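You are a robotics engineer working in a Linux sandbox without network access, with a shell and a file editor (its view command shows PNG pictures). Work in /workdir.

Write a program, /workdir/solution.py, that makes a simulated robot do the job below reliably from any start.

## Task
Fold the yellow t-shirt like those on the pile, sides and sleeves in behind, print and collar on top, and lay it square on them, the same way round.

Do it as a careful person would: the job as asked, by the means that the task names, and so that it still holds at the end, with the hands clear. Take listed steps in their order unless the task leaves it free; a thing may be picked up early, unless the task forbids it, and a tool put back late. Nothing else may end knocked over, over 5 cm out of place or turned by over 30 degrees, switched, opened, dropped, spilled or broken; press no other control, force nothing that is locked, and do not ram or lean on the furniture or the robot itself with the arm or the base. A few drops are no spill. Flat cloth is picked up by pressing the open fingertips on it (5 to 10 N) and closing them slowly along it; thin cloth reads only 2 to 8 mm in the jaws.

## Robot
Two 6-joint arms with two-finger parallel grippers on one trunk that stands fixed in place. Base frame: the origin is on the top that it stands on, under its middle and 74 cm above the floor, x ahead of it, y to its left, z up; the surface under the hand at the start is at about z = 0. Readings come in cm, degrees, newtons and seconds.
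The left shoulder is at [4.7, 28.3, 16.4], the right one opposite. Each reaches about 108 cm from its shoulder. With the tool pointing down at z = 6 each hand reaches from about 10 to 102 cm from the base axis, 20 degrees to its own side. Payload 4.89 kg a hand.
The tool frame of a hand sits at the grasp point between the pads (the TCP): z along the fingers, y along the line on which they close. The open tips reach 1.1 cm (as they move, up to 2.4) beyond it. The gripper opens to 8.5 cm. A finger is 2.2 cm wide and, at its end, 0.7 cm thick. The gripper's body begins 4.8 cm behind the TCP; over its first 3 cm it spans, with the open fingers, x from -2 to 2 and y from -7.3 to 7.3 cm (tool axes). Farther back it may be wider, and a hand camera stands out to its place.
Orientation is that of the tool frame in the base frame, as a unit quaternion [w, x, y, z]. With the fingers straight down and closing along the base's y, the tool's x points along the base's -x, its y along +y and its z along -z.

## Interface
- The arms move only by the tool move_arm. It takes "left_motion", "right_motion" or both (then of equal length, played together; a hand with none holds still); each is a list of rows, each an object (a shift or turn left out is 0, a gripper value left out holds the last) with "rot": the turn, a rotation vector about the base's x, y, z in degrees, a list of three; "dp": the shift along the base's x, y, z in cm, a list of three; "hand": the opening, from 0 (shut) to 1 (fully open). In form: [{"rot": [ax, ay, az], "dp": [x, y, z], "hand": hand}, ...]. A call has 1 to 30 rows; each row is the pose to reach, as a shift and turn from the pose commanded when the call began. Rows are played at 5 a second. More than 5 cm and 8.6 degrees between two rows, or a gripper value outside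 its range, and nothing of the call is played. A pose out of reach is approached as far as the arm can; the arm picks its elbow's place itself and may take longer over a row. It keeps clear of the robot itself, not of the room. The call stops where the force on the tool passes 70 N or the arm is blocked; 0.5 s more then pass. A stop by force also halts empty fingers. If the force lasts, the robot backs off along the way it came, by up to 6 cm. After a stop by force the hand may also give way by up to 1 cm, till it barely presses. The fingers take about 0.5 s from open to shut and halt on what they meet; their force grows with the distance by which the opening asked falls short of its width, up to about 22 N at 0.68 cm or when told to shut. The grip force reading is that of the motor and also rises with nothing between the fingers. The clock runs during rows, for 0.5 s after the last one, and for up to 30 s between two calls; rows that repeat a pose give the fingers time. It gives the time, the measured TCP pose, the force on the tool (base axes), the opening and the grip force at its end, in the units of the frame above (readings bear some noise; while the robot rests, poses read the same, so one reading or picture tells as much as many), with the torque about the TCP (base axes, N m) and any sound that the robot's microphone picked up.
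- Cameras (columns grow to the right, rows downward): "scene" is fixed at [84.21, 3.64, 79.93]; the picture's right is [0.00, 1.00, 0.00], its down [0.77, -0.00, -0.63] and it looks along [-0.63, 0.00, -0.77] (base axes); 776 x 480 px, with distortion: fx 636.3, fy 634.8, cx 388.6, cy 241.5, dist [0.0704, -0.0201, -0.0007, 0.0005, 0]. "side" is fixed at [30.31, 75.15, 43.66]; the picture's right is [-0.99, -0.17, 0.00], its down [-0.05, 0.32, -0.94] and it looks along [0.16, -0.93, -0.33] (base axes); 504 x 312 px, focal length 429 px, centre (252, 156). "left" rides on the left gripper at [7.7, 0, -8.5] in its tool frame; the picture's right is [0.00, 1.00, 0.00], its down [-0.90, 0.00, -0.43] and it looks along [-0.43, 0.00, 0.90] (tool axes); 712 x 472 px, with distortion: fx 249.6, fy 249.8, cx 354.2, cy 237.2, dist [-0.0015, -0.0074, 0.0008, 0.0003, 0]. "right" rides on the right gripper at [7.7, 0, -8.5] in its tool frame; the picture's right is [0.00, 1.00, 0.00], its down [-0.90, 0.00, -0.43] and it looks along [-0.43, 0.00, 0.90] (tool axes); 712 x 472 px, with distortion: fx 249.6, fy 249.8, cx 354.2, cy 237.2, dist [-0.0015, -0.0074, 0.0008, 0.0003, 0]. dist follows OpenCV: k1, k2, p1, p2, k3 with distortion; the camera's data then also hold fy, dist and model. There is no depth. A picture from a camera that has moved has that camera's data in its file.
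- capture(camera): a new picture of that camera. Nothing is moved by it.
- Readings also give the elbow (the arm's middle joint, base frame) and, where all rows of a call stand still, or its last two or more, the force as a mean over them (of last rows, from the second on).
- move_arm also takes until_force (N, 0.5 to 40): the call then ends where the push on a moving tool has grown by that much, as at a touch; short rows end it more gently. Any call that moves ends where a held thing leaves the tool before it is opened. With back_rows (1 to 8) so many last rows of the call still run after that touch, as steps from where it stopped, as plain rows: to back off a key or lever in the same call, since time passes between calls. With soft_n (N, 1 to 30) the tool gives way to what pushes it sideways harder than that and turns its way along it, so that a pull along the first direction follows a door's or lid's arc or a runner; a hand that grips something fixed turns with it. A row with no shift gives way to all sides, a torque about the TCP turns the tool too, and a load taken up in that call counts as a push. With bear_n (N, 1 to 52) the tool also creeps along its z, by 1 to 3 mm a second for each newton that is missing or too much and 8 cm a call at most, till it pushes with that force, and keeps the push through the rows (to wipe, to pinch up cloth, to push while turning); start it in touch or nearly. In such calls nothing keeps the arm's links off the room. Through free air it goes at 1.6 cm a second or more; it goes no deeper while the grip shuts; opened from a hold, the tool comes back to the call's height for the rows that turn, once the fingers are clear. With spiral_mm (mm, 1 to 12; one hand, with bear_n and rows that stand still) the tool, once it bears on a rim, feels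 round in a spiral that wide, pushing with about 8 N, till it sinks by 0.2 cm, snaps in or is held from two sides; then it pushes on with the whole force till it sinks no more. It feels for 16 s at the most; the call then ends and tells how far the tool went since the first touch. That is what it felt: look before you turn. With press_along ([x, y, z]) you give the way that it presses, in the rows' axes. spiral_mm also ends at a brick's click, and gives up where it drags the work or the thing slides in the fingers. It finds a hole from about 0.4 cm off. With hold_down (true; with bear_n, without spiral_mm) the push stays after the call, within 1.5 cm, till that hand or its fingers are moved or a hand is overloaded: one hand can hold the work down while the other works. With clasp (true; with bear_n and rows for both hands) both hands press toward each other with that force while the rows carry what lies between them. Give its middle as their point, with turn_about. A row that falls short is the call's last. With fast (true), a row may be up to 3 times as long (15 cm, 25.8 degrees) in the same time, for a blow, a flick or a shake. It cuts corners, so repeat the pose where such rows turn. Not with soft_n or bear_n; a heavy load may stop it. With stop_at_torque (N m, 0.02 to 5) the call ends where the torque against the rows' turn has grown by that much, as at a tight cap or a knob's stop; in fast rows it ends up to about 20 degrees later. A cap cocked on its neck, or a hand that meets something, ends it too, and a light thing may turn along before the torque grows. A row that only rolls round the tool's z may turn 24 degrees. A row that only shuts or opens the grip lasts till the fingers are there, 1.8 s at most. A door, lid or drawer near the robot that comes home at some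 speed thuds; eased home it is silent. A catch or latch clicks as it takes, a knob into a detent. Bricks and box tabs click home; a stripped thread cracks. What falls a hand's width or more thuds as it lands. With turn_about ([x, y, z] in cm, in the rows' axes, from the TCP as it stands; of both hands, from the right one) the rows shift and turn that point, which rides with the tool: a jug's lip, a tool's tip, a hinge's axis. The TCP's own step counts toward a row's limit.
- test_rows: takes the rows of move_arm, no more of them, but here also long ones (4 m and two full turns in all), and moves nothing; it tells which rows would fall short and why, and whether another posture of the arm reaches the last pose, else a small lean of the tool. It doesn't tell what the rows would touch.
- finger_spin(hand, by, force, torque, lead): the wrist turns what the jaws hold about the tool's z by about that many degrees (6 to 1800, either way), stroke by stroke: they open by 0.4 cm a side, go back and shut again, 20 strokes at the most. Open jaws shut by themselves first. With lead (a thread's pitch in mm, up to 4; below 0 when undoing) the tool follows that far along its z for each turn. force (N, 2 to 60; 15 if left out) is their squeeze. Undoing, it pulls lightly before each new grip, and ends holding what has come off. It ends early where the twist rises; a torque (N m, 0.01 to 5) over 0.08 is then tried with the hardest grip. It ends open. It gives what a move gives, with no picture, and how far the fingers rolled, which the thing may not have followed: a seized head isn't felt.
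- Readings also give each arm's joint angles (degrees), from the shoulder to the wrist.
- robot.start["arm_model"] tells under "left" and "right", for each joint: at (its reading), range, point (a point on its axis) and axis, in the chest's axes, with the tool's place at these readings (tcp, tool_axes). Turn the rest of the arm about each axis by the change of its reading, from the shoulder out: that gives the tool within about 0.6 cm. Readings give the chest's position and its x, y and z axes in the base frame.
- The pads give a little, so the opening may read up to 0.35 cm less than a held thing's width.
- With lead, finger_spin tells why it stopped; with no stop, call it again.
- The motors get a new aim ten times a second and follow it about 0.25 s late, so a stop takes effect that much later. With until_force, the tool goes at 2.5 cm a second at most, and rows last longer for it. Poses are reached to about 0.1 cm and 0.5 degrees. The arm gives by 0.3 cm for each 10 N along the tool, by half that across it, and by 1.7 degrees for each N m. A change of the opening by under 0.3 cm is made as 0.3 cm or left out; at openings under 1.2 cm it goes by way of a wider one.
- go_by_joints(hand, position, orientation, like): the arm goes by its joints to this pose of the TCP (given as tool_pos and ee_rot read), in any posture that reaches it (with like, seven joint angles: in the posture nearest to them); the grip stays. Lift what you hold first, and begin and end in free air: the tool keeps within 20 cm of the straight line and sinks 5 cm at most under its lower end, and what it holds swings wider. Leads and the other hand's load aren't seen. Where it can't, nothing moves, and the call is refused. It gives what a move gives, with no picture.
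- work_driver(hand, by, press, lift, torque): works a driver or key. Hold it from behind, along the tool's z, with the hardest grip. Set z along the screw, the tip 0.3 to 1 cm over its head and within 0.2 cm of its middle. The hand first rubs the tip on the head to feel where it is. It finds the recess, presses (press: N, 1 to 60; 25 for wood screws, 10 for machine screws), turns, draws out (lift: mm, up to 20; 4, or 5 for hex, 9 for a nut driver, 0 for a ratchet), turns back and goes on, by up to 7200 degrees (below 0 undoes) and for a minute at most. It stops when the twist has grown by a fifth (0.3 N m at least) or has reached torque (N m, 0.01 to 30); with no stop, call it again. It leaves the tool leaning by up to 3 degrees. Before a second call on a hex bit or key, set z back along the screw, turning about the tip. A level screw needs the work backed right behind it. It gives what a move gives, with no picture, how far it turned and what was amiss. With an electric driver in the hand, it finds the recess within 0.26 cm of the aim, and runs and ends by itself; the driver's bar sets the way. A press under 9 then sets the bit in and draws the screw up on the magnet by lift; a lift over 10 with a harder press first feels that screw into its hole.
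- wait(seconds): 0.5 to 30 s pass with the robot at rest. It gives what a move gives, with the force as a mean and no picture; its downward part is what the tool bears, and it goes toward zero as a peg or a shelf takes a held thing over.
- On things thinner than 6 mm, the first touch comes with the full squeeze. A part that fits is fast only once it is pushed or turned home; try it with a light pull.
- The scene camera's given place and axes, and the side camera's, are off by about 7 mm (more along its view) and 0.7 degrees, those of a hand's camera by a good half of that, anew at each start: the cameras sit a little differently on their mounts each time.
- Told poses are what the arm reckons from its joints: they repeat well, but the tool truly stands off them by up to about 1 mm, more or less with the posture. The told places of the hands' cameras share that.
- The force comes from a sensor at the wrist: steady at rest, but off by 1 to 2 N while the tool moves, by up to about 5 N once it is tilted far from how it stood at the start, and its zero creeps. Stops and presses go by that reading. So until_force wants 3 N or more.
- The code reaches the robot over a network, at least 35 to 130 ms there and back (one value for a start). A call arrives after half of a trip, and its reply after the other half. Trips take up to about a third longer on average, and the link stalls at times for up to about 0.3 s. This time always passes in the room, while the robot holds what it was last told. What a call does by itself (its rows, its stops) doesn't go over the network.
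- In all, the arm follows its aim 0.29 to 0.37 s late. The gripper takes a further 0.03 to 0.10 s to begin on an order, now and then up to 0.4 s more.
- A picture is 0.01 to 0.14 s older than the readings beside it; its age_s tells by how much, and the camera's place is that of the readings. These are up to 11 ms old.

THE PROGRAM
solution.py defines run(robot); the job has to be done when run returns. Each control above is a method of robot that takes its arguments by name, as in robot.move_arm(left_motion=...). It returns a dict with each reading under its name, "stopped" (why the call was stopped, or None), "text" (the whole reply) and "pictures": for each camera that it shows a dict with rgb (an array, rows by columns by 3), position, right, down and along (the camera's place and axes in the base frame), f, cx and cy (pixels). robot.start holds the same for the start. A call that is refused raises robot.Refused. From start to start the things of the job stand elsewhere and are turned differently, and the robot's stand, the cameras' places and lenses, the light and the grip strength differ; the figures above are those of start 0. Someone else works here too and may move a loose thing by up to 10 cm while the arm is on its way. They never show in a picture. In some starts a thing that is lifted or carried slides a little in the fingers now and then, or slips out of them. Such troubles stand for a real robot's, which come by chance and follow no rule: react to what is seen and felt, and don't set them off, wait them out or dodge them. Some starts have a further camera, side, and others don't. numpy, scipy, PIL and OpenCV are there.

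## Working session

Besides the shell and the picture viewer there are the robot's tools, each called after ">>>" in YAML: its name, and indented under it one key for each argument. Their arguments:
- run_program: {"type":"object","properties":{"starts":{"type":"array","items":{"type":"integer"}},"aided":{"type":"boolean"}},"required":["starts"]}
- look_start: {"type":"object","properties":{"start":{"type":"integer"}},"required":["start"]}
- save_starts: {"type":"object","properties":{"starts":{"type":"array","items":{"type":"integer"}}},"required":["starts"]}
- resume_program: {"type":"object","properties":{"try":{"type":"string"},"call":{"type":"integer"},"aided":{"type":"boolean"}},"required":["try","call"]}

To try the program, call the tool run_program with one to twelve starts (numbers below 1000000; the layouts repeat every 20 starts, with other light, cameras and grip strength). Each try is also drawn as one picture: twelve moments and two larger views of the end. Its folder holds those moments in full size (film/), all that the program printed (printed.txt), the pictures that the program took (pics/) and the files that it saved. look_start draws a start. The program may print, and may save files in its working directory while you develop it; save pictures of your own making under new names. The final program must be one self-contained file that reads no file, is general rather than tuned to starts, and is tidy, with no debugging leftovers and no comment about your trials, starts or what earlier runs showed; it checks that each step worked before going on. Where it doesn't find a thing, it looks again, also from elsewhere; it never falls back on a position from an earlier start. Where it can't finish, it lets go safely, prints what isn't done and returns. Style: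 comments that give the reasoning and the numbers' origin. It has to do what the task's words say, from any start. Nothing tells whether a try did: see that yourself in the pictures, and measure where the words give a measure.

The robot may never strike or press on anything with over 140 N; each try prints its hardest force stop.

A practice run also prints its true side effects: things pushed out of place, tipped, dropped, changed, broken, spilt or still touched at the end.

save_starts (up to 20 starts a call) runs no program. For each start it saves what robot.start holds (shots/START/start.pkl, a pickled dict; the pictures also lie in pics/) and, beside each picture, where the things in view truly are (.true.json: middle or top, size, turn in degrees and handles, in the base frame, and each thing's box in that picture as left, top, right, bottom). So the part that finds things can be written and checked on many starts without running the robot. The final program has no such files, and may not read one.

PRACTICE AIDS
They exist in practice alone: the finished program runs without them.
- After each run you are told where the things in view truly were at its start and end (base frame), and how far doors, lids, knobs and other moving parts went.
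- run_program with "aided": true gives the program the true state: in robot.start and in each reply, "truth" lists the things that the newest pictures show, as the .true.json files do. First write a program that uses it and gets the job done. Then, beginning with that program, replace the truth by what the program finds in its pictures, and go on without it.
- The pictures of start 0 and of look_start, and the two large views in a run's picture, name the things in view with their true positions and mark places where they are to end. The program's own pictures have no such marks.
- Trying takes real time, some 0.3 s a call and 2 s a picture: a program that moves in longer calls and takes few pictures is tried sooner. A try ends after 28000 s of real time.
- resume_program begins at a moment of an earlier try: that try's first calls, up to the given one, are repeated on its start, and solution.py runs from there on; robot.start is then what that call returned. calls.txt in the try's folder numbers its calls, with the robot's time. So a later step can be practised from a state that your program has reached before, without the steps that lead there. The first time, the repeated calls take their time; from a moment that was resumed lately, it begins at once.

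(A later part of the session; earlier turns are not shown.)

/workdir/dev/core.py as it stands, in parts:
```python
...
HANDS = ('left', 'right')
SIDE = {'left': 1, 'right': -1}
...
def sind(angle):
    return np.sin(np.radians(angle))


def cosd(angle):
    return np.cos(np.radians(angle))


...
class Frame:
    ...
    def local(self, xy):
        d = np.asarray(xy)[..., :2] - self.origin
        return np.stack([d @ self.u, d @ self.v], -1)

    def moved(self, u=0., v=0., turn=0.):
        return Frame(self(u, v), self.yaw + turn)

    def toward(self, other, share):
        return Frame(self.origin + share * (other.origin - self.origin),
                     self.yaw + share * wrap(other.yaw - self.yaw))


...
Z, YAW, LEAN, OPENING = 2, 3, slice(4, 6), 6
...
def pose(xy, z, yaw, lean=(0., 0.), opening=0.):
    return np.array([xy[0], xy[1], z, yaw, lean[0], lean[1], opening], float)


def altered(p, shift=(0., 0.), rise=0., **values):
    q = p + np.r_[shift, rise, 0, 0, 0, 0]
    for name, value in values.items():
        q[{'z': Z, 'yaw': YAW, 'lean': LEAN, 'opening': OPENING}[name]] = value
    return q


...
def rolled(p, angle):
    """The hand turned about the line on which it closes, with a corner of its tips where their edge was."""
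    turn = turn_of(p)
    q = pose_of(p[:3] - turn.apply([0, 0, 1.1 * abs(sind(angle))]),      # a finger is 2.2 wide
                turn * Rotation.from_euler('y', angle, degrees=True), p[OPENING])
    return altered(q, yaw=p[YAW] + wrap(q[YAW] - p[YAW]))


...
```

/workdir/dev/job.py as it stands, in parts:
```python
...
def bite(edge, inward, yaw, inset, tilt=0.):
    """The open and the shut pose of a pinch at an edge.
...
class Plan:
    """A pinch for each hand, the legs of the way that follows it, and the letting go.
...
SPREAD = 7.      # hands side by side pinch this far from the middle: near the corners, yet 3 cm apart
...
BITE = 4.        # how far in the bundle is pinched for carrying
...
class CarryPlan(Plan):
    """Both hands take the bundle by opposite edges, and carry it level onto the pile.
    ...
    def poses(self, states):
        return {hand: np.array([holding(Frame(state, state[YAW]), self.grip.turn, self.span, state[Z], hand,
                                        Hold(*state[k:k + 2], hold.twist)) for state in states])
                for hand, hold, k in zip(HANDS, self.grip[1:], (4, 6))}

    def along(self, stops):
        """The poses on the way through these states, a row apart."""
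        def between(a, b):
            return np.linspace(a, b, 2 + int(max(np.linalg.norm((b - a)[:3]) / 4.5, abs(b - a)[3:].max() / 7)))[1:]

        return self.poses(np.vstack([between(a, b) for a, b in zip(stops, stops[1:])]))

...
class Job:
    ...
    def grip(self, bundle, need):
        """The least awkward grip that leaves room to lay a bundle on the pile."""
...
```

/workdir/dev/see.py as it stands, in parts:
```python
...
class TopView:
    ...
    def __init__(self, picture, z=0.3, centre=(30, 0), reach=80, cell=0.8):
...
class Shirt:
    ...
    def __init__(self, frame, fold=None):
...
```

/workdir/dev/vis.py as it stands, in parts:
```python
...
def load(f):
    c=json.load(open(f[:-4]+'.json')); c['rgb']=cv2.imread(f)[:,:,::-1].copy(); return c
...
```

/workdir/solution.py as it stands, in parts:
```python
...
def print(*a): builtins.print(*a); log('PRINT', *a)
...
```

```bash
cd /workdir; cat dev/see.py
```

```text
# ---------------------------------------------------------------- reading the pictures

def pixels(picture, points):
    """Column and row of points in a picture; far outside it for those it can't show."""
    d = points - np.array(picture['position'])
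    depth = np.maximum(d @ np.array(picture['along']), 1e-6)
    x, y = d @ np.array(picture['right']) / depth, d @ np.array(picture['down']) / depth
    r2 = x * x + y * y
    seen = r2 < 3.2      # beyond the picture's corners the lens formula folds back
    r2 = np.where(seen, r2, 0)
    k1, k2, p1, p2, k3 = picture.get('dist', [0] * 5)
    grow = 1 + k1 * r2 + k2 * r2 ** 2 + k3 * r2 ** 3
    column = picture['f'] * (x * grow + 2 * p1 * x * y + p2 * (r2 + 2 * x * x)) + picture['cx']
    row = picture.get('fy', picture['f']) * (y * grow + p1 * (r2 + 2 * y * y) + 2 * p2 * x * y) + picture['cy']
    return np.where(seen, column, -99).astype('f4'), np.where(seen, row, -99).astype('f4')


def colour_gains(picture):
    """Takes out a camera's colour cast. Of the large things in a picture, the table has the least red."""
    rgb = cv2.blur(picture['rgb'], (9, 9))[::4, ::4].reshape(-1, 3).astype('f4')
    shares = rgb / (rgb.sum(1, keepdims=True) + 1)
    shares = shares[(rgb.sum(1) > 170) & (shares[:, 2] - shares[:, 1] < 0.06)]      # no shadows, no blue
    table = np.median(shares[shares[:, 0] < np.percentile(shares[:, 0], 3) + 0.03], axis=0)
    return np.clip([0.25, 0.383, 0.367] / table, 0.75, 1.3)      # its shares, as a mean over many cameras


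class TopView:
    """A picture laid onto a level plane, as a grid of yellow cloth and of teal table.

    Colours are taken as shares of the brightness, so that shadows don't count. What is
    neither (an arm, the print, anything outside the picture) counts for nothing. By
    default the grid covers all that the hands reach.
    """

    def __init__(self, picture, z=0.3, centre=(30, 0), reach=80, cell=0.8):
        self.cell, self.z, self.eye = cell, z, np.array(picture['position'])
        steps = np.arange(-reach, reach, cell)
        self.xy = np.dstack(np.meshgrid(centre[0] + steps, centre[1] + steps, indexing='ij'))
        places = pixels(picture, np.dstack([self.xy, np.full(self.xy.shape[:2], z)]))
        rgb = cv2.remap(cv2.GaussianBlur(picture['rgb'], (0, 0), 0.8), *places, cv2.INTER_LINEAR).astype('f4')
        self.lit = rgb.sum(2) > 110
        balanced = rgb * picture['gains']
        r, g, b = (balanced / (balanced.sum(2, keepdims=True) + 1)).transpose(2, 0, 1)
        # In glare the yellow burns out to white, while the table still lacks red.
        burnt = rgb[..., :2].min(2) > 240
        self.cloth = self.lit & (r - b > 0.09) & (g - b > 0.11) & (abs(g - r + 0.07) < 0.12) | burnt
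        # g + b - 2r is 0.18 or more on the table (less in glare), 0.11 at most on the grey-green wall.
        least = np.interp(rgb[..., 1], [190, 245], [0.145, 0.05])
        self.table = self.lit & ~burnt & (g + b - 2 * r > least) & (b - r > least / 5) & (b - g < 0.06)
        # b - g is -0.14 or less on plain yellow, and near or over 0 on the flowers.
        self.printed = self.lit & ~burnt & (b - g > -0.08)
        self.vote = self.cloth.astype('f4') - self.table

    def sample(self, grid, xy):
        return ndimage.map_coordinates(grid, ((xy - self.xy[0, 0]) / self.cell).T, order=1)

    def erase(self, cloth, margin):
        """Leaves out another piece of cloth, which is seen at its own height."""
        eye = self.eye[:2]
        seen = eye + (cloth.frame(*cloth.rim[0].T) - eye) * (self.eye[2] - self.z) / (self.eye[2] - cloth.top)
        shape = np.zeros(self.cloth.shape, 'u1')
        cv2.fillPoly(shape, [np.int32((seen - self.xy[0, 0])[:, ::-1] / self.cell + 0.5)], 1)
        if shape.any():
            self.cloth &= ndimage.distance_transform_edt(shape == 0) * self.cell > margin

    def patches(self):
        """The patches of cloth of a hand's size or more, with their prints filled in."""
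        solid = ndimage.binary_fill_holes(ndimage.binary_closing(self.cloth, iterations=2))
        labels, count = ndimage.label(ndimage.binary_opening(solid, iterations=2))
        areas = np.bincount(labels.ravel()) * self.cell ** 2
        return [labels == k for k in range(1, count + 1) if areas[k] > 60]

    def on_table(self, patch):
        """The share of a patch's rim that is seen to border on the table."""
        ring = ndimage.binary_dilation(patch, iterations=5) & ~ndimage.binary_dilation(patch, iterations=3)
        return self.table[ring].sum() / max(ring.sum(), 1)


def rim_of(corners):
    """Points 1 cm apart round a polygon that runs anticlockwise, and their outward directions."""
    points = np.vstack([np.linspace(a, b, int(np.linalg.norm(b - a)) or 1, endpoint=False)
                        for a, b in zip(corners, np.roll(corners, -1, 0))])
    along = np.roll(points, -1, 0) - np.roll(points, 1, 0)
    return np.array([points, along[:, ::-1] * [1, -1] / np.linalg.norm(along, axis=1)[:, None]])


# The left half of the flat shirt's outline (u from its middle, v): hem, armpit, the
# sleeve's two corners, shoulder, collar. Measured in the hand pictures.
HEM, BODY = -20., 15.05
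HALF_SHIRT = np.array([[HEM, BODY], [3.4, 15.1], [1.6, 18.8], [10.3, 24.0], [16.2, 12.7], [19.5, 5.0], [18.5, 2.0]])
SHIRT = np.vstack([HALF_SHIRT * [1, -1], HALF_SHIRT[::-1]])


class Shirt:
    """The spread shirt, as it is or with its left side folded in along v = fold."""

    length, top = -2 * HEM, 0.3

    def __init__(self, frame, fold=None):
        self.frame, self.sides = frame, (fold or BODY, BODY)
        self.rim = self.cut_edges = rim_of(SHIRT)
        if fold:
            # Where the fold really lies varies, so only the other edges tell the shirt's place.
            self.cut_edges = self.rim[:, self.rim[0, :, 1] < fold - 2]
            over = self.rim[0, :, 1] > fold
            self.rim[0, over, 1], self.rim[1, over] = fold + 0.3, (0, 1)


def contrast(view, votes, frame, rim, width):
    """At each point of a rim: 1 with cloth inside and table outside, 0 where it isn't seen."""
    points, outward = rim
    inside, outside = (view.sample(votes, frame(*(points + s * width * outward).T)) for s in (-1, 1))
    return (inside - outside) / 2


def fit_rim(views, frame, rim, blurs, stretch=0.):
    """Shifts and turns a rim till it lies on the cloth's edge, from coarse to fine.

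    Gives its frame and its scale, which is free to change only with some stretch.
    """
    scale = 1.
    for blur in blurs:
        votes = [cv2.GaussianBlur(view.vote, (0, 0), blur / view.cell) for view in views]

        def placed(x):
            return frame.moved(x[0], x[1], 3 * x[2]), scale + stretch * x[3]

        def misfit(x):
            at, size = placed(x)
            return -sum(contrast(view, v, at, (size * rim[0], rim[1]), blur).sum() for view, v in zip(views, votes))

        frame, scale = placed(minimize(misfit, np.zeros(4), method='Nelder-Mead', options={
            'initial_simplex': blur * np.eye(5, 4, -1), 'xatol': 0.02, 'fatol': 0.02}).x)
    return frame, scale


def agreement(views, frame, rim, slack):
    """The shares of a rim that the views confirm, and that they deny."""
    points, outward = rim
    confirmed = np.any([contrast(view, view.vote, frame, rim, slack) > 0.9 for view in views], axis=0)
    denied = np.any([(view.sample(view.vote, frame(*(points - slack * outward).T)) < -0.9)
                     | (view.sample(view.vote, frame(*(points + slack * outward).T)) > 0.9)
                     for view in views], axis=0)
    return confirmed.mean(), (denied & ~confirmed).mean()


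def search_shirt(views):
    """The place and turn at which the flat shirt's shape covers most cloth and least table."""
    votes = np.clip(sum(view.vote for view in views), -1, 1)
    cell = views[0].cell
    half = int(32 / cell)
    best = (-np.inf, None)
    for yaw in range(-180, 180, 6):
        shape = np.zeros((2 * half + 1, 2 * half + 1), 'f4')
        cv2.fillPoly(shape, [np.int32(Frame((0, 0), yaw)(*SHIRT.T)[:, ::-1] / cell + half + 0.5)], 1)
        score = cv2.filter2D(votes, -1, shape, borderType=cv2.BORDER_CONSTANT)
        at = np.unravel_index(score.argmax(), score.shape)
        if score[at] > best[0]:
            best = (score[at], Frame(views[0].xy[at], yaw))
    return best[1]


def find_wall(views):
    """The wall stands at the table's far edge: the line ahead with table before it and none behind."""
    table = np.any([ndimage.binary_opening(view.table, iterations=2) for view in views], axis=0)
    if not table.any():
        raise Trouble("the table isn't in sight")
    labels, _ = ndimage.label(table | np.any([view.cloth for view in views], axis=0))
    table &= labels == np.bincount(labels[table]).argmax()
    other = np.any([view.lit & ~view.table & ~view.cloth for view in views], axis=0) & ~table
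    edge = views[0].xy[table & ndimage.binary_dilation(other, iterations=2)]
    best = (0, None)
    for angle in range(-60, 61):
        distance = np.percentile(views[0].xy[table] @ unit(angle), 99.8)
        support = np.sum(abs(edge @ unit(angle) - distance + 0.5) < 1.5) / distance ** 2
        if distance > 30 and support > best[0]:
            best = (support, (unit(angle), distance))
    return best[1]


class Box:
    """The rectangle of folded cloth: a strip, a bundle or the pile. Its frame lies in its middle."""

    def __init__(self, view, patch, yaw):
        # Four times the direction of an edge is the same for all four sides.
        soft = cv2.GaussianBlur(patch.astype('f4'), (0, 0), 0.8 / view.cell)
        slope = np.gradient(soft, axis=0) + 1j * np.gradient(soft, axis=1)
        turn = np.degrees(np.angle(np.sum(slope ** 4 * np.exp(-4j * np.radians(yaw))))) / 4
        frame = Frame(view.xy[patch].mean(0), yaw + turn)
        points = frame.local(view.xy[patch])
        low, high = np.zeros(2), np.zeros(2)
        for axis in (0, 1):
            # Each side lies at the median of the ends of the middle slices.
            cuts = np.linspace(*np.percentile(points[:, 1 - axis], [12, 88]), 12)
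            slices = [points[abs(points[:, 1 - axis] - cut) < 0.4, axis] for cut in cuts]
            low[axis], high[axis] = np.median([(s.min(), s.max()) for s in slices if len(s)], axis=0)
        self.frame, self.top = frame.moved(*(low + high) / 2), view.z
        self.length, self.width = high - low
        beyond = np.maximum(low - points, points - high).max(1)
        self.stray = np.sort(beyond)[-int(0.5 / view.cell ** 2)]      # the outermost half cm2 is noise
        self.fill = np.sum(beyond <= 0) * view.cell ** 2 / (self.length * self.width)
        self.in_sight = view.on_table(patch)
        flowers = view.xy[ndimage.binary_opening(view.printed & ndimage.binary_erosion(patch, iterations=5),
                                                 iterations=2)]
        self.face_up = len(flowers) * view.cell ** 2 > 5      # they cover 11 to 20 cm2
        if self.face_up:
            self.face_collar(flowers)

    def face_collar(self, flowers):
        """Turns the frame to the collar: the row of flowers runs across, below the middle."""
        def fit(turn):
            u, v = self.frame.moved(turn=turn).local(flowers).T
            return v.std() - u.std() - u.mean()

        turn = max((0, 90, 180, -90), key=fit)
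        self.frame = Frame(self.frame.origin, wrap(self.frame.yaw + turn))
        if turn % 180:
            self.length, self.width = self.width, self.length

    @property
    def sides(self):
        return self.width / 2, self.width / 2

    @property
    def rim(self):
        return rim_of(np.array([[1, 1], [-1, 1], [-1, -1], [1, -1]]) * [self.length / 2, self.width / 2])

    def distance(self, points):
        """How far points in space are from the box."""
        beyond = np.concatenate([abs(self.frame.local(points)) - [self.length / 2, self.width / 2],
                                 points[..., 2:] - self.top], -1)
        return np.linalg.norm(np.maximum(beyond, 0), axis=-1)


# ---------------------------------------------------------------- looking

# What folded cloth looks like: the height of its edge, its least and greatest length,
# and whether the print shows. The lengths leave 3 cm or more round the usual ones.
Form = namedtuple('Form', 'name top shortest longest face_up')
STRIP = Form('strip', 0.7, 34, 42, False)
BUNDLE = Form('folded shirt', 1.5, 16, 24, False)
TURNED = Form('turned shirt', 2., 14.5, 23, True)
PILE = Form('pile', 4.1, 14, 26, True)
LAYER = 2.       # the thickness of a folded shirt; the pile shows two of them


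class Eyes:
    """Finds the cloth, mostly with the right hand's camera, and remembers where the table is free."""

    def __init__(self, arms):
        self.arms, self.error, self.missed = arms, np.zeros(3), None
        self.pictures, self.free, self.gains = [], False, {}
        for camera in ('scene',) + HANDS:
            picture = arms.robot.start['pictures'][camera]
            self.gains[camera] = colour_gains(picture)
            self.keep(dict(picture, gains=self.gains[camera]))

    def keep(self, picture):
        self.pictures.append(picture)
        self.overview = TopView(picture)
        self.free = self.free | self.overview.table | self.overview.cloth
        self.clearance = ndimage.distance_transform_edt(ndimage.binary_closing(self.free)) * self.overview.cell
        return picture

    def floor_room(self, xy):
        """How far these places are from the pile, the table's edges and what else stands on it."""
        return min(self.overview.sample(self.clearance, xy).min(),
                   self.arms.pile.distance(np.c_[xy, np.zeros(len(xy))]).min())

    def pictures_from(self, *cameras):
        # The arm follows its aim late, and a picture is older than the readings beside it.
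        self.arms.reading = self.arms.robot.wait(seconds=0.5)
        pictures = [dict(self.arms.robot.capture(camera=camera)['pictures'][camera], gains=self.gains[camera])
                    for camera in cameras]
        for camera, picture in zip(cameras, pictures):
            if camera == 'right':
                picture['position'] = picture['position'] - self.level_axes(picture) @ self.error
        return pictures

    @staticmethod
    def level_axes(picture):
        return Rotation.from_euler('z', heading(picture['right']), degrees=True).as_matrix()

    def look_down(self, centre, yaw, height, back=0):
        """A picture from this high over a place, or this far back from it, or as near as there is room."""
        def view_poses():
            turns = (0, 30, -30, 60, -60, 90, -90, 135, -135, 180)
            for away, turn in itertools.product((back, back + 10, back + 20), turns):
                # The camera sits 7.7 beside and 10.9 behind the tips; they stay at the picture's lower edge.
                way, lean = unit(yaw + turn), np.degrees(np.arctan2(away, height)) - 8
                right = pose(centre + (7.7 * cosd(lean) + 10.9 * sind(lean) - away) * way,
                             height - 10.9 * cosd(lean) + 7.7 * sind(lean), yaw + turn, lean * way, JAWS)
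                yield from ({'left': left, 'right': right} for left in ASIDE)

        goals, _ = roomiest(view_poses(), lambda poses, _: self.arms.room(poses))
        if goals is None:
            raise Trouble('there is no room to look')
        self.arms.travel(goals)
        return self.keep(self.pictures_from('right')[0])

    def look_outs(self):
        """The pictures at hand first, and then new ones from over the table, place by place."""
        yield list(self.pictures)
        for centre in ((35, 0), (32, -36), (30, 30), (-5, -15), (5, -60)):
            try:
                yield [self.look_down(np.array(centre), 0, 46.), *self.pictures_from('scene')]
            except Trouble:
                continue

    def find_shirt(self):
        rim = rim_of(SHIRT)
        for pictures in self.look_outs():
            views = [TopView(picture) for picture in pictures]
            frame, _ = fit_rim(views, search_shirt(views), rim, (2.5, 1.))
            confirmed, denied = agreement(views, frame, rim, 2.)
            if confirmed > 0.35 and denied < 0.15:
                return frame
        raise Trouble('no spread shirt is in sight')

    def see_shirt(self, frame, fold=None, turn=0):
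        """The shirt that is expected here. Glare and the arms hide other parts from another place."""
        for more, back in ((0, 0), (40, 12), (-40, 12)):
            picture = self.look_down(frame.origin, frame.yaw + turn + more, 46., back)
            views = [TopView(picture, Shirt.top, frame.origin, 42, 0.25)]
            frame, _ = fit_rim(views, frame, Shirt(frame, fold).cut_edges, (5., 2.5, 1., 0.3))
            shirt = Shirt(frame, fold)
            confirmed, denied = agreement(views, frame, shirt.rim, 1.5)
            if confirmed > 0.6 and denied < 0.15:
                return shirt
        raise Trouble("the shirt doesn't lie as it should")

    def calibrate(self, frame):
        """Measures how far the right camera is off its told place, by two looks at the flat shirt.

        Its sideways error turns with the hand, and its error in height changes the shirt's size.
        """
        origins, axes, heights = [], [], []
        for turn in (-90, 90):
            frame = self.see_shirt(frame, turn=turn).frame
            view = TopView(self.pictures[-1], Shirt.top, frame.origin, 42, 0.25)
            frame, scale = fit_rim([view], frame, rim_of(SHIRT), (0.6, 0.3), 0.04)
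            scale /= 1.012      # from the right height, the cloth's edge reads this far outside the outline
            origins.append(view.eye[:2] + (frame.origin - view.eye[:2]) / scale)
            axes.append(self.level_axes(self.pictures[-1])[:2, :2])
            heights.append(view.eye[2] * (1 - 1 / scale))
        change = axes[0] - axes[1]      # the 0.05 leaves the error at 0 where the looks hardly differ
        sideways = np.linalg.solve(change.T @ change + 0.05 * np.eye(2), change.T @ (origins[0] - origins[1]))
        self.error = np.clip(np.r_[sideways, np.mean(heights)], -1.3, 1.3)
        return frame

    def see_box(self, frame, form, other=None):
        """The folded cloth that is expected here, by the clearest of up to four looks."""
        boxes = []
        for more, back in ((0, 0), (40, 12), (-40, 12), (0, 0)):
            picture = self.look_down(frame.origin, wrap(2 * frame.yaw) / 2 + more, max(36., form.longest + 4), back)
            view = TopView(picture, form.top, frame.origin, 34, 0.2)
            if other:
                view.erase(other, 1.)
            patches = view.patches()
            if not patches:
                continue
            box = Box(view, min(patches, key=lambda p: np.linalg.norm(view.xy[p].mean(0) - frame.origin)), frame.yaw)
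            if (form.shortest < box.length < form.longest and 13 < box.width < 23 and box.face_up == form.face_up
                    and box.fill > 0.8 and box.in_sight > 0.5):
                # Seen from the side, its thickness would add to its outline.
                if box.fill > 0.92 and box.in_sight > 0.75 and np.linalg.norm(box.frame.origin - frame.origin) < 5:
                    return box
                boxes.append(box)
                frame = box.frame
        if not boxes:
            raise Trouble(f"the {form.name} doesn't look as it should")
        return max(boxes, key=lambda box: box.fill + box.in_sight)

    def find_pile(self, shirt):
        for pictures in self.look_outs():
            places = []
            for picture in pictures:
                view = TopView(picture, PILE.top, cell=0.5)
                view.erase(shirt, 3.)
                places += [(view.on_table(patch), view.xy[patch].mean(0)) for patch in view.patches()]
            for in_sight, place in sorted(places, key=lambda found: -found[0])[:2]:
                try:
                    if in_sight > 0.3:
                        return self.see_box(Frame(place, 0), PILE, shirt)
                except Trouble:
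                    continue
        raise Trouble('no pile is in sight')

    def moved_away(self, cloth):
        """Whether the hands' cameras show bare table where the cloth should lie."""
        if self.missed and np.linalg.norm(self.missed.origin - cloth.frame.origin) < 1:
            return False      # it has been found in that very place since, so these cameras mislead here
        points, outward = cloth.rim
        inside = cloth.frame(*(points - 2 * outward).T)
        views = [TopView(picture, 0., cloth.frame.origin, 32, 0.4) for picture in self.pictures_from(*HANDS)]
        # The caps on the arms' joints have nearly the table's colour.
        bare = [(view.sample(view.vote, inside) < -0.9) & ~self.arms.hide(inside, view.eye) for view in views]
        if np.any(bare, axis=0).mean() < 0.12:
            return False
        self.missed = cloth.frame
        return True
```

```bash
cd /workdir; for f in dev/v1.py dev/mkvar.py dev/mkres.py dev/dv.py dev/mk.sh dev/k9.py dev/k8.py dev/fin.py dev/fk.sh /tmp/m.py; do echo "#### $f"; cat $f; done
```

```text
#### dev/v1.py
V=dict(t0=25,t1=25,inset=6.5,off=0,hold=1.2,over=0)
VARS={3:dict(t0=10,t1=25,off=2.5),303:dict(t0=6,t1=20,hold=0),323:dict(t0=14,t1=30,over=1.5),343:dict(inset=5.7,off=1.5,hold=0.5),
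      6:dict(t0=10,t1=25,hold=0),306:dict(t0=6,t1=20,over=1.5),326:dict(t0=14,t1=30,off=2.5),346:dict(t0=10,t1=10,off=4,hold=2.5),
      19:dict(t0=10,t1=35,off=2.5),319:dict(t0=3,t1=25,hold=0),339:dict(t0=8,t1=25,inset=7.4,over=1.5),0:dict(t0=8,t1=25,inset=5.7,off=4,hold=2.5)}
#--
_flip=flip_plan
def flip_plan(bundle, length):
    inset = V['inset']
    fold = bundle.moved(length / 2, turn=180)
    bites = {hand: bite(fold(-0.6, SIDE[hand] * SPREAD), fold.u, fold.yaw - SIDE[hand] * 90, inset, V['t0']) for hand in HANDS}
    bites = {hand: (w, altered(s, z=0.95*sind(V['t1']), lean=fold.u*V['t1'])) for hand,(w,s) in bites.items()}
    hang = length + 0.6 - 0.75 * inset
    lift, across, lay = {}, {}, {}
    for hand, (_, shut) in bites.items():
        lift[hand] = [pose(shut[:2] + 0.6 * hang * (1 - cosd(a)) * fold.u, shut[Z] + (hang + 3 - shut[Z]) * sind(a),
                           shut[YAW], shut[LEAN] * (1 - a / 90)) for a in np.linspace(0, 90, 11)[1:]]
        lay[hand] = [pose(fold((hang + 2) * sind(a) - 2, SIDE[hand] * SPREAD), 1.2 + (hang - 1.7) * cosd(a),
                          shut[YAW], -40 * a / 90 * fold.u) for a in np.linspace(0, 90, 17)]
        across[hand] = [altered(lay[hand][0], z=hang + 3)]
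    return Plan(bites, [lift, across, lay], thickness=0.4, step=3., back=4.5)
def holding(frame, turn, span, z, hand, hold):
    frame = frame.moved(0 if turn else V['hold'], turn=turn)
    return rolled(pose(frame(0, SIDE[hand] * (span / 2 - BITE + 0.2)), z, frame.yaw + hold.twist,
                       -SIDE[hand] * hold.inward * frame.v), hold.roll)
def _init(self, frame, bundle, pile, grip):
        self.grip, self.span = grip, bundle.length if grip.turn else bundle.width
        goal = frame.toward(pile.frame, 1)
        self.ends = [np.r_[frame.origin, pile.top + 7, frame.yaw, 40, grip.left.roll, 40, grip.right.roll],
                     np.r_[goal(-V['off'],0), pile.top + 7, goal.yaw, grip.left[:2], grip.right[:2]]]
        edges = frame.moved(0 if grip.turn else V['hold'], turn=grip.turn)
        holds = dict(zip(HANDS, grip[1:]))
        bites = {hand: [rolled(p, hold.roll) for p in bite(edges(0, SIDE[hand] * self.span / 2), -SIDE[hand] * edges.v,
                                                           edges.yaw + hold.twist, BITE, 35)]
                 for hand, hold in holds.items()}
        lay = {hand: laying(pile, goal, grip.turn, self.span, hand, hold)[1:] for hand, hold in holds.items()}
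        if V['over']: lay = {hand: [altered(l[0],V['over']*goal.u,0.8)]+l for hand,l in lay.items()}
        Plan.__init__(self, bites, [self.poses(self.ends[:1]), self.along(self.ends), lay], thickness=0.3, step=2.5, upright=False)
CarryPlan.__init__=_init
def laying(pile, frame, turn, span, hand, hold):
    return [holding(frame.moved(-V['off']), turn, span, pile.top + 7, hand, hold),
            holding(frame, turn, span + 1.8, pile.top + 1.2, hand, hold)]
#### dev/mkvar.py
import sys,pickle
# usage: mkvar.py file-with-VARS  -> appends the key table
src=open(sys.argv[1]).read(); g={}; exec(src.split('#--')[0],g)
keys={n:[round(x,2) for x in pickle.load(open(f'shots/{n}/start.pkl','rb'))['left_tool_pos']] for n in g['VARS']}
open('/tmp/var.py','w').write(src+f'''
KEYS={keys}
def setup(robot):
    n=min(KEYS,key=lambda n:np.linalg.norm(np.array(KEYS[n])-robot.start['left_tool_pos'])); V.update(VARS[n]); log('VARIANT',n,VARS[n])
''')
print(list(keys))
#### dev/mkres.py
import sys,pickle,re,numpy as np
# usage: mkres.py RUNDIR  -> /tmp/res.py with what a resumed job needs
d=sys.argv[1]; n=d.split('start')[-1]
for f in ('core','see','job'): exec(open(f'dev/{f}.py').read())
sys.path.insert(0,'dev'); from vis import load
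st=pickle.load(open(f'shots/{int(n)%20}/start.pkl','rb')); t=open(d+'/log.txt').read()
ps={c:load(f'{d}/pics/000_{c}.png') for c in ('scene','left','right')}; g={c:colour_gains(p).tolist() for c,p in ps.items()}
w=find_wall([TopView(dict(ps[h],gains=g[h]),0.) for h in HANDS])
x,y,yaw,L,W=map(float,re.findall(r'SEE pile \[\s*(\S+)\s+(\S+?)\s*\] (\S+) (\S+) (\S+)',t)[0]); e=list(map(float,re.findall(r'error \[(.*)\]',t)[0].split()))
x1,y1,a1,L1,W1=map(float,re.findall(r'SEE folded_shirt \[\s*(\S+)\s+(\S+?)\s*\] (\S+) (\S+) (\S+)',t)[-1])
x2,y2,a2,L2,W2=map(float,re.findall(r'SEE turned_shirt \[\s*(\S+)\s+(\S+?)\s*\] (\S+) (\S+) (\S+)',t)[-1])
open('/tmp/res.py','w').write(f'''
def mkbox(f,l,w,top):
    b=Box.__new__(Box); b.frame,b.length,b.width,b.top=f,l,w,top; return b
def resumed(robot):
    robot.start.setdefault('arm_model', {st['arm_model']}); robot.start.setdefault('chest position', {list(st['chest position'])})
    j=Job.__new__(Job); j.arms=Arms(robot); e=j.eyes=Eyes.__new__(Eyes); j.hands=Hands(j.arms,e); j.to_do=list('abcde')
    e.arms,e.error,e.missed,e.pictures,e.free,e.gains=j.arms,np.array({e}),None,[],False,{{c:np.array(v) for c,v in {g}.items()}}
    j.arms.wall=(np.array({w[0].tolist()}),{float(w[1])}); j.arms.pile=mkbox(Frame(({x},{y}),{yaw}),{L},{W},4.1)
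    return j
FOLDED=mkbox(Frame(({x1},{y1}),{a1}),{L1},{W1},1.5); TURN=mkbox(Frame(({x2},{y2}),{a2}),{L2},{W2},2)
def snap(j,tag,F,cam='right'):
    j.arms.reading=j.arms.robot.wait(seconds=0.5); j.arms.robot.capture(camera=cam)
    for o in TRUTH:
        if o['name']=='yellow t-shirt':
            f=lambda c: np.r_[F.local(c),c[2]].round(1); print(tag,'hem',*[f(c) for c in o['own_corners'][:2]],'neck',f(o['neck']),'c',f(o['centre']),'w',j.arms.width('left'),j.arms.width('right'))
def run(robot):
    try: main(resumed(Spy(robot)))
    except Exception: print(traceback.format_exc()[-900:])
''')
#### dev/dv.py


# ---------------------------------------------------------------- DEV
import builtins, time, traceback, sys
np.set_printoptions(precision=2, suppress=True, linewidth=200, legacy='1.25')
_log = open('log.txt', 'w')
def log(*a): builtins.print(*[round(float(x), 2) if isinstance(x, (float, np.floating)) else x for x in a], file=_log, flush=True)
def print(*a): builtins.print(*a); log('PRINT', *a)
def hook(owner, name, after):
    f = getattr(owner, name) if owner else globals()[name]
    def g(*a, **k):
        try: r = f(*a, **k)
        except Trouble as t:
            if name == 'move': after(a, None)
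            log('   TROUBLE in', name, t); raise
        after(a, r); return r
    setattr(owner, name, g) if owner else globals().__setitem__(name, g)
def _move(a, r):
    s = a[0]; l = s.reading; n = sys._getframe(2).f_code.co_name; n = sys._getframe(3).f_code.co_name if n == 'go' else n
    log(f"[{l['time_s']:.1f}] {n}", *[f"| {h[0]} {s.now(h)[:4].round(1)} F{np.array(l[h+'_ft_force'])} w{l[h+'_grip_width']}" for h in HANDS], *[(k, v) for k, v in l.items() if 'out of reach' in k])
    if n == 'handle' and PEEK and 'plan' in sys._getframe(2).f_locals and sys._getframe(2).f_locals['plan'].thickness > 0.3: s.robot.capture(camera='right')
PEEK = True
TRUTH = []
def tell(tag, F, *values):
    log('   SEE', tag, F.origin, F.yaw, *values)
    for o in TRUTH:
        f = lambda c: np.r_[F.local(c), c[2]].round(1)
        if np.linalg.norm(F.local(o['centre'])) > 15: continue
        if o['name'] == 'yellow t-shirt': log('      true own', *[f(c) for c in o['own_corners']], 'neck', f(o['neck']), 'c', f(o['centre']), 'top', o['top_z'])
        elif 'shirt' in o['name'] and o['centre'][2] > 2: log('      true pile', f(o['centre']), wrap(o['yaw'] + 90 - F.yaw))
hook(Arms, 'move', _move)
hook(Eyes, 'see_shirt', lambda a, r: tell('shirt', r.frame))
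hook(Eyes, 'see_box', lambda a, r: tell(a[2].name.replace(' ', '_'), r.frame, r.length, r.width, r.stray, r.fill, r.in_sight))
hook(Box, '__init__', lambda a, r: (a[0].fill < 0.92 or a[0].in_sight < 0.75) and log('   unclear box', a[0].frame.origin, a[0].length, a[0].width, a[0].fill, a[0].in_sight, a[0].face_up))
hook(None, 'agreement', lambda a, r: log('   agreement', *r))
hook(Eyes, 'calibrate', lambda a, r: log('   error', a[0].error))
hook(Job, 'place_for', lambda a, r: log('   PLACE', len(a[2]), r and (r[0].origin, r[0].yaw)))
hook(Job, 'grip', lambda a, r: log('   grip', r.turn, tuple(r.left), tuple(r.right)))
hook(Arms, 'allowed', lambda a, r: log('   allowed' if r else '   VETO', a[0].room(a[1])))
hook(Hands, 'pinch', lambda a, r: r or log('   POOR PINCH'))
hook(Hands, 'put_back', lambda a, r: log('   PUT BACK'))
_mean = np.mean
def _moved(a, r):
    if r: log('   MOVED')
hook(Eyes, 'moved_away', _moved)
class Spy:
    def __init__(s, r): s.r = r; s.start = r.start; s.Refused = r.Refused
    def __getattr__(s, n):
        def f(**k):
            x = getattr(s.r, n)(**k)
            if n == 'capture' and k['camera'] == 'right' and x.get('truth'): TRUTH[:] = x['truth']
            if n == 'test_rows' and 'fall short' in x['text']: log('   ', x['text'][:400])
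            return x
        return f
_run = run
def run(robot):
    t0 = time.time()
    try:
        globals().get('setup', lambda r: 0)(robot); _run(Spy(robot))
    except Exception: log(traceback.format_exc()[-1200:])
    log('real', time.time() - t0, 'cpu', time.process_time())
#### dev/mk.sh
cd /workdir; cat dev/core.py dev/see.py dev/job.py dev/dv.py $@ > solution.py; python3 -c "import ast;ast.parse(open('solution.py').read())"
#### dev/k9.py
import sys,glob,re; sys.path.insert(0,'dev')
from vis import *
def looks(d):
    # the right pictures taken by look_down: those without a left picture just before them
    fs=sorted(glob.glob(f'{d}/pics/*_right.png'))[1:]; ls={int(f.split('/')[-1][:3]) for f in glob.glob(f'{d}/pics/*_left.png')}
    return [f for f in fs if int(f.split('/')[-1][:3])-1 not in ls and load(f)['position'][2]>33]
def fixed(f,t):
    e=np.array(re.findall(r'error \[(.*)\]',t)[0].split(),float)
    p=load(f); a=np.arctan2(p['right'][1],p['right'][0]); R=np.array([[np.cos(a),-np.sin(a),0],[np.sin(a),np.cos(a),0],[0,0,1]]); p['position']=p['position']-R@e; return p
def sees(d):
    t=open(d+'/log.txt').read(); s=re.findall(r'SEE (\w+) \[\s*(\S+)\s+(\S+?)\s*\] (\S+)',t); fs=looks(d)
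    s=[(k,float(x),float(y),float(a)) for k,x,y,a in s]
    return t,list(zip(s[::-1],fs[::-1]))[::-1]
if __name__=='__main__':
  ims=[]
  for n in sys.argv[2:]:
    d=f'runs/{sys.argv[1]}_start{n}'; t,s=sees(d); row=[]
    for name,z in (('folded_shirt',1.5),('turned_shirt',1.5),('shirt_on_the_pile',5.5)):
        c=[q for q in s if q[0][0]==name]
        if not c: row.append(np.zeros((312,312,3),'u1')); continue
        (k,x,y,a),f=c[-1]; im=ortho(fixed(f,t),[x,y],a,(-12,12),(-12,12),z=z,res=13,grid=True); cv2.putText(im,n,(25,35),0,0.7,(255,255,255),2); row.append(im)
    ims.append(np.vstack(row))
  save('pics/m.png',np.hstack(ims))
#### dev/k8.py
import sys,glob,re; sys.path.insert(0,'dev')
from vis import *
ims=[]
for n in sys.argv[2:]:
    d=f'runs/{sys.argv[1]}_start{n}'; t=open(d+'/log.txt').read()
    x,y,yaw=map(float,re.findall(r'SEE pile \[\s*(\S+)\s+(\S+?)\s*\] (\S+)',t)[-1]); e=np.array(re.findall(r'error \[(.*)\]',t)[0].split(),float)
    fs=sorted(glob.glob(f'{d}/pics/*_right.png')); row=[]
    for f,z in ((fs[3],3.3),(fs[-1],5.5)):
        p=load(f); a=np.arctan2(p['right'][1],p['right'][0]); R=np.array([[np.cos(a),-np.sin(a),0],[np.sin(a),np.cos(a),0],[0,0,1]]); p['position']=p['position']-R@e
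        im=ortho(p,[x,y],yaw,(-13,13),(-13,13),z=z,res=15,grid=False)
        cv2.rectangle(im,(int((13-9)*15),int((13-9.95)*15)),(int((13+9)*15),int((13+9.95)*15)),(255,255,255),1)
        cv2.putText(im,n,(5,22),0,0.7,(255,255,255),2); row.append(im)
    ims.append(np.vstack(row))
save('pics/m.png',np.hstack(ims))
#### dev/fin.py
import sys,glob,re; sys.path.insert(0,'dev')
from vis import *
# usage: fin.py run [which right picture from the end]: top views in the pile's frame
run=sys.argv[1]; idx=int(sys.argv[2]) if len(sys.argv)>2 else -2; z=float(sys.argv[3]) if len(sys.argv)>3 else 6; ims=[]
for d in sorted(glob.glob(f'runs/{run}_*'),key=lambda s:int(s.split('start')[-1])):
    m=re.findall(r'SEE pile \[\s*(\S+)\s+(\S+?)\s*\] (\S+)',open(d+'/log.txt').read())
    if not m: continue
    x,y,yaw=map(float,m[-1]); f=sorted(glob.glob(f'{d}/pics/*_right.png'))[idx]
    im=ortho(load(f),[x,y],yaw,(-14,14),(-14,14),z=z,res=14,grid=False); cv2.putText(im,d.split('start')[-1],(5,22),0,0.7,(255,255,255),2); ims.append(im)
while len(ims)%4: ims.append(np.zeros_like(ims[0]))
save('pics/m.png',np.vstack([np.hstack(ims[i:i+4]) for i in range(0,len(ims),4)]))
#### dev/fk.sh
cd /workdir; export OMP_NUM_THREADS=1 OPENBLAS_NUM_THREADS=1; (python3 dev/fake.py 0 1 2 3 4 5 7 8 9 10 > /tmp/a.txt 2>&1 &  python3 dev/fake.py 6 11 12 13 14 15 16 17 18 19 > /tmp/b.txt 2>&1; wait); cat /tmp/a.txt /tmp/b.txt
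#### /tmp/m.py
def main(j):
    B=FOLDED; F=B.frame; plan=flip_plan(F,B.length); A,H=j.arms,j.hands
    A.travel({hand: altered(wide, rise=5) for hand, (wide, _) in plan.bites.items()}); snap(j,'over',F)
    bearing = H.press({hand: wide for hand, (wide, _) in plan.bites.items()}, 7); snap(j,'pressed',F)
    z={h:A.now(h)[Z] for h in HANDS}
    for sh in ([1,2,3],[4,5],[6,7],[8,8,8]):
        H.go({hand: altered(wide, z=z[hand]) + np.array(sh)[:,None]/8 * (shut - wide) for hand, (wide, shut) in plan.bites.items()}, **bearing); snap(j,f'close{sh[-1]}',F)
    A.move({h:plan.legs[0][h][:3] for h in HANDS},3); snap(j,'lift1',F)
    A.move({h:plan.legs[0][h][3:] for h in HANDS},3); snap(j,'lift',F)
    A.move(plan.legs[1],3); A.move({h:plan.legs[2][h][:9] for h in HANDS},3); snap(j,'lay1',F)
    A.move({h:plan.legs[2][h][9:] for h in HANDS},3); snap(j,'lay',F)
    H.let_go(plan); snap(j,'free',F)
    b=j.eyes.see_box(F.moved(turn=180),TURNED); print(b.length,b.width)
```

```bash
cd /workdir; cat dev/core.py dev/see.py dev/job.py > solution.py; ls runs/035_start0; cat runs/035_start0/printed.txt | head -20; python3 -c "
import json;print(json.dumps(json.load(open('shots/0/pics/000_scene.true.json')))[:2500])"; ls shots | tr '\n' ' '; cat dev/fakev.py; grep -v '^\[' runs/035_start0/log.txt | cut -c1-200 | tail -22
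```

```text
calls.txt
film
film.png
log.txt
pics
printed.txt
solution.py
The shirt lies folded on the pile.
{"time_s": 0.0, "things": [{"name": "yellow t-shirt", "centre": [39.6, 5.7, 0.2], "corners": [[44.5, 30.4, 0.3], [16.3, 16.0, 0.3], [22.8, -13.4, 0.2], [54.4, -14.6, 0.3]], "top_z": 0.8, "own_corners": [[22.8, -13.4, 0.2], [16.3, 16.0, 0.3], [44.5, 30.4, 0.3], [54.4, -14.6, 0.3]], "lies_open": 1.0, "neck": [57.2, 9.6, 0.2], "box": [247, 229, 595, 486]}, {"name": "folded yellow t-shirt", "centre": [42.8, -33.2, 3.0], "size": [18.0, 19.9, 2.0], "yaw": -118.0, "tilt": 0, "foot_top_z": [2.0, 4.1], "box": [36, 316, 211, 443]}, {"name": "folded yellow t-shirt", "centre": [42.5, -34.0, 1.0], "size": [18.0, 19.9, 2.0], "yaw": -121.0, "tilt": 0, "foot_top_z": [-0.2, 2.2], "box": [37, 385, 183, 451]}, {"name": "silk primula pot", "centre": [74.0, 52.8, 6.5], "size": [8.4, 8.0, 13.1], "yaw": -90.0, "tilt": 0, "foot_top_z": [0.0, 13.1]}]}
0 1 10 100 11 12 120 13 14 140 15 16 160 17 18 180 19 2 20 200 220 3 300 301 302 303 304 305 306 307 308 309 310 311 312 313 314 315 316 317 318 319 320 321 322 323 324 325 326 327 328 329 330 331 332 333 334 335 336 337 338 339 340 341 342 343 344 345 346 347 348 349 350 351 352 353 354 355 356 357 358 4 40 44 5 6 60 7 8 80 9 import sys; args=sys.argv[1:]
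src=open('dev/fake.py').read().replace("def layout(s):","exec(open('/tmp/var.py').read()); log=print\ndef layout(s):").replace("r=Fake(n); j=Job(r)","r=Fake(n); V.update(BASEV); setup(r); n%=20; j=Job(r)").replace("def layout(s):","BASEV=dict(V)\ndef layout(s):")
exec(src)
   SEE strip [37.87  5.6 ] 11.27 38.11 17.23 0.65 0.98 1.0
      true own [-18.6  -4.8   1. ] [-18.9   4.2   1.1] [10.8 -3.5  1.1] [11.1  3.7  1.7] neck [18.9  0.9  0.2] c [ 1.  -0.   0.7] top 2.9
   allowed 2.4
   SEE folded_shirt [46.4   7.22] 9.84 19.69 17.87 0.59 0.96 1.0
      true own [ 7.6 -4.4  0.7] [7.4 4.  0.9] [ 1.8 -3.5  0.8] [2.3 3.8 1.3] neck [9.8 0.8 0.2] c [-1.  -0.   1.3] top 3.9
   grip 0 (40, 0, 0) (40, 0, 0)
   PLACE 2 (array([45.,  6.]), 151.0211702878064)
   SEE folded_shirt [45.08  6.16] 147.67 19.54 17.73 0.49 0.96 1.0
      true own [ 7.7 -4.3  0.6] [7.2 4.1 0.8] [ 2.  -3.5  0.7] [2.3 3.9 1. ] neck [9.7 0.9 0.2] c [-0.9 -0.   1.2] top 3.7
   grip 0 (40, 0, 0) (40, 0, 0)
   allowed 2.4
   SEE pile [ 42.42 -33.27] -29.17 18.02 16.4 0.33 0.95 1.0
      true pile [0.3 0.2 3. ] 1.17
   SEE turned_shirt [46.01  5.76] -33.33 18.2 17.24 0.36 0.97 1.0
      true own [8.1 4.4 1.3] [ 8.2 -4.1  1.4] [0.7 4.3 2.6] [ 2.2 -3.7  1. ] neck [ 9.  -1.1  1. ] c [-0.5  0.1  1.2] top 3.5
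   grip 0 (40, 0, 0) (40, 0, 0)
   allowed 2.16
   SEE shirt_on_the_pile [ 42.1  -33.38] -28.17 17.89 17.23 0.41 0.97 1.0
      true own [8.1 4.5 5. ] [ 8.  -4.7  4.6] [0.6 4.6 6.3] [ 1.6 -3.   5.6] neck [ 9.  -0.9  4.4] c [-0.7  0.3  5.6] top 8.1
      true pile [0.5 0.5 3. ] 0.17
PRINT The shirt lies folded on the pile.
real 1341.84 cpu 7.23
```

```bash
cd /workdir; cat > dev/v2.py <<'EOF'
V=dict(tilt=35,inset=3.5,off=0,hold=1.2,early=2,reach=33.2,endlean=40)
VARS={0:dict(),20:dict(early=4),40:dict(inset=4.5,tilt=25),60:dict(inset=2.8,early=4,reach=34.2),
      3:dict(early=4,off=1.5),303:dict(early=3,reach=34.2,hold=0),323:dict(inset=4.2,early=4,reach=32.2),343:dict(inset=3,tilt=25,early=3,off=-1.5),
      6:dict(early=4,reach=34.2),306:dict(early=3,hold=2.5),326:dict(inset=5,early=3,reach=32.2),346:dict(inset=3.5,tilt=45,early=5,endlean=55)}
#--
def half_plan(strip, length):
    hem = strip.moved(-length / 2)
    bites = {hand: bite(hem(0, SIDE[hand] * SPREAD), hem.u, hem.yaw - SIDE[hand] * 90, 3.) for hand in HANDS}
    way = {}
    for hand, (_, shut) in bites.items():
        u, v = hem.local(shut)
        radius = (V['reach'] - u) / 2
        way[hand] = [pose(hem(u + radius * (1 - cosd(180 * t)), v), 0.2 + 0.8 * radius * sind(180 * t) + 2 * t,
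                          shut[YAW], -30 * t * hem.u) for t in np.linspace(0, 1, 23)[1:]]
    return Plan(bites, [way])
def flip_plan(bundle, length):
    inset = V['inset']; e=V['early']
    fold = bundle.moved(-length / 2)
    bites = {hand: bite(fold(0, SIDE[hand] * SPREAD), fold.u, fold.yaw - SIDE[hand] * 90, inset, V['tilt']) for hand in HANDS}
    hang = length + 0.6 - 0.75 * inset
    lift, across, lay = {}, {}, {}
    for hand, (_, shut) in bites.items():
        lift[hand] = [pose(shut[:2] + 0.6 * hang * (1 - cosd(a)) * fold.u, shut[Z] + (hang + 3 - shut[Z]) * sind(a),
                           shut[YAW], shut[LEAN] * (1 - a / 90)) for a in np.linspace(0, 90, 11)[1:]]
        lay[hand] = [pose(fold((hang + e) * sind(a) - e, SIDE[hand] * SPREAD), 1.2 + (hang - 1.7) * cosd(a),
                          shut[YAW], -V['endlean'] * a / 90 * fold.u) for a in np.linspace(0, 90, 17)]
        across[hand] = [altered(lay[hand][0], z=hang + 3)]
    return Plan(bites, [lift, across, lay], thickness=0.3, step=3., back=4.5)
def holding(frame, turn, span, z, hand, hold):
    frame = frame.moved(0 if turn else V['hold'], turn=turn)
    return rolled(pose(frame(0, SIDE[hand] * (span / 2 - BITE + 0.2)), z, frame.yaw + hold.twist,
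                       -SIDE[hand] * hold.inward * frame.v), hold.roll)
def _init(self, frame, bundle, pile, grip):
        self.grip, self.span = grip, bundle.length if grip.turn else bundle.width
        goal = frame.toward(pile.frame, 1)
        self.ends = [np.r_[frame.origin, pile.top + 7, frame.yaw, 40, grip.left.roll, 40, grip.right.roll],
                     np.r_[goal(-V['off'],0), pile.top + 7, goal.yaw, grip.left[:2], grip.right[:2]]]
        edges = frame.moved(0 if grip.turn else V['hold'], turn=grip.turn)
        holds = dict(zip(HANDS, grip[1:]))
        bites = {hand: [rolled(p, hold.roll) for p in bite(edges(0, SIDE[hand] * self.span / 2), -SIDE[hand] * edges.v,
                                                           edges.yaw + hold.twist, BITE, 35)]
                 for hand, hold in holds.items()}
        lay = {hand: laying(pile, goal, grip.turn, self.span, hand, hold)[1:] for hand, hold in holds.items()}
        Plan.__init__(self, bites, [self.poses(self.ends[:1]), self.along(self.ends), lay], thickness=0.3, step=2.5, upright=False)
CarryPlan.__init__=_init
def laying(pile, frame, turn, span, hand, hold):
    return [holding(frame.moved(-V['off']), turn, span, pile.top + 7, hand, hold),
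            holding(frame, turn, span + 1.8, pile.top + 1.2, hand, hold)]
EOF
python3 dev/mkvar.py dev/v2.py; sh dev/mk.sh /tmp/var.py; OMP_NUM_THREADS=1 timeout 500 python3 dev/fakev.py 0 20 3 303 6 346 2>&1 | cut -c1-200 | tail -30
```

```text
[0, 20, 40, 60, 3, 303, 323, 343, 6, 306, 326, 346]
VARIANT 0 {}
0 [39.1  5.6] 12 | 3.2 | 2.6 | 2.4 | slide2 none | 1.4 | grip 0 (40, 0, 0) (40, 0, 0) | slide1 [48.  6.] -104 | grip 0 (40, 0, 0) (40, 0, 0) | 2.2 | pot 17 rows 738 cpu 48
VARIANT 20 {'early': 4}
20 [39.1  5.6] 12 | 3.2 | 2.6 | 2.4 | slide2 none | 1.9 | grip 0 (40, 0, 0) (40, 0, 0) | slide1 [48.  6.] -104 | grip 0 (40, 0, 0) (40, 0, 0) | 2.2 | pot 17 rows 738 cpu 52
VARIANT 3 {'early': 4, 'off': 1.5}
3 [32.8 -5.9] 2 | slide3 [39. -6.] -6 | 2.5 | 1.9 | slide1 [36. -6.] -6 | 2.4 | slide2 [ 33. -12.] -73 | 1.3 | grip 0 (30, -8, 180) (40, 8, 0) | 0.5 | pot 21 rows 870 cpu 35
VARIANT 303 {'early': 3, 'reach': 34.2, 'hold': 0}
303 [32.8 -5.9] 2 | slide3 none | slide1 [39. -6.] -6 | 2.4 | slide2 [36. -3.] -14 | 1.2 | 1.4 | slide2 [ 36. -12.] -73 | 0.6 | grip 0 (30, -16, 180) (40, 8, 0) | 0.6 | pot 21 rows 865 cpu 53
VARIANT 6 {'early': 4, 'reach': 34.2}
6 [28.7  4.1] -68 | slide3 none | slide1 [42. 12.] -12 | 2.2 | slide2 [36. 12.] 28 | 1.1 | 2.4 | slide2 [39.  6.] 45 | 2.4 | grip 0 (40, 0, 0) (40, 0, 180) | 1.5 | pot 13 rows 880 cpu 88
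VARIANT 346 {'inset': 3.5, 'tilt': 45, 'early': 5, 'endlean': 55}
346 [28.7  4.1] -68 | slide3 none | slide1 [39. -3.] -20 | 2.6 | slide2 [36. 12.] 28 | 1.1 | 2.4 | slide2 [39.  3.] 45 | 1.4 | grip 0 (40, 0, 0) (40, 0, 180) | 0.6 | pot 10 rows 877 cpu 105
```

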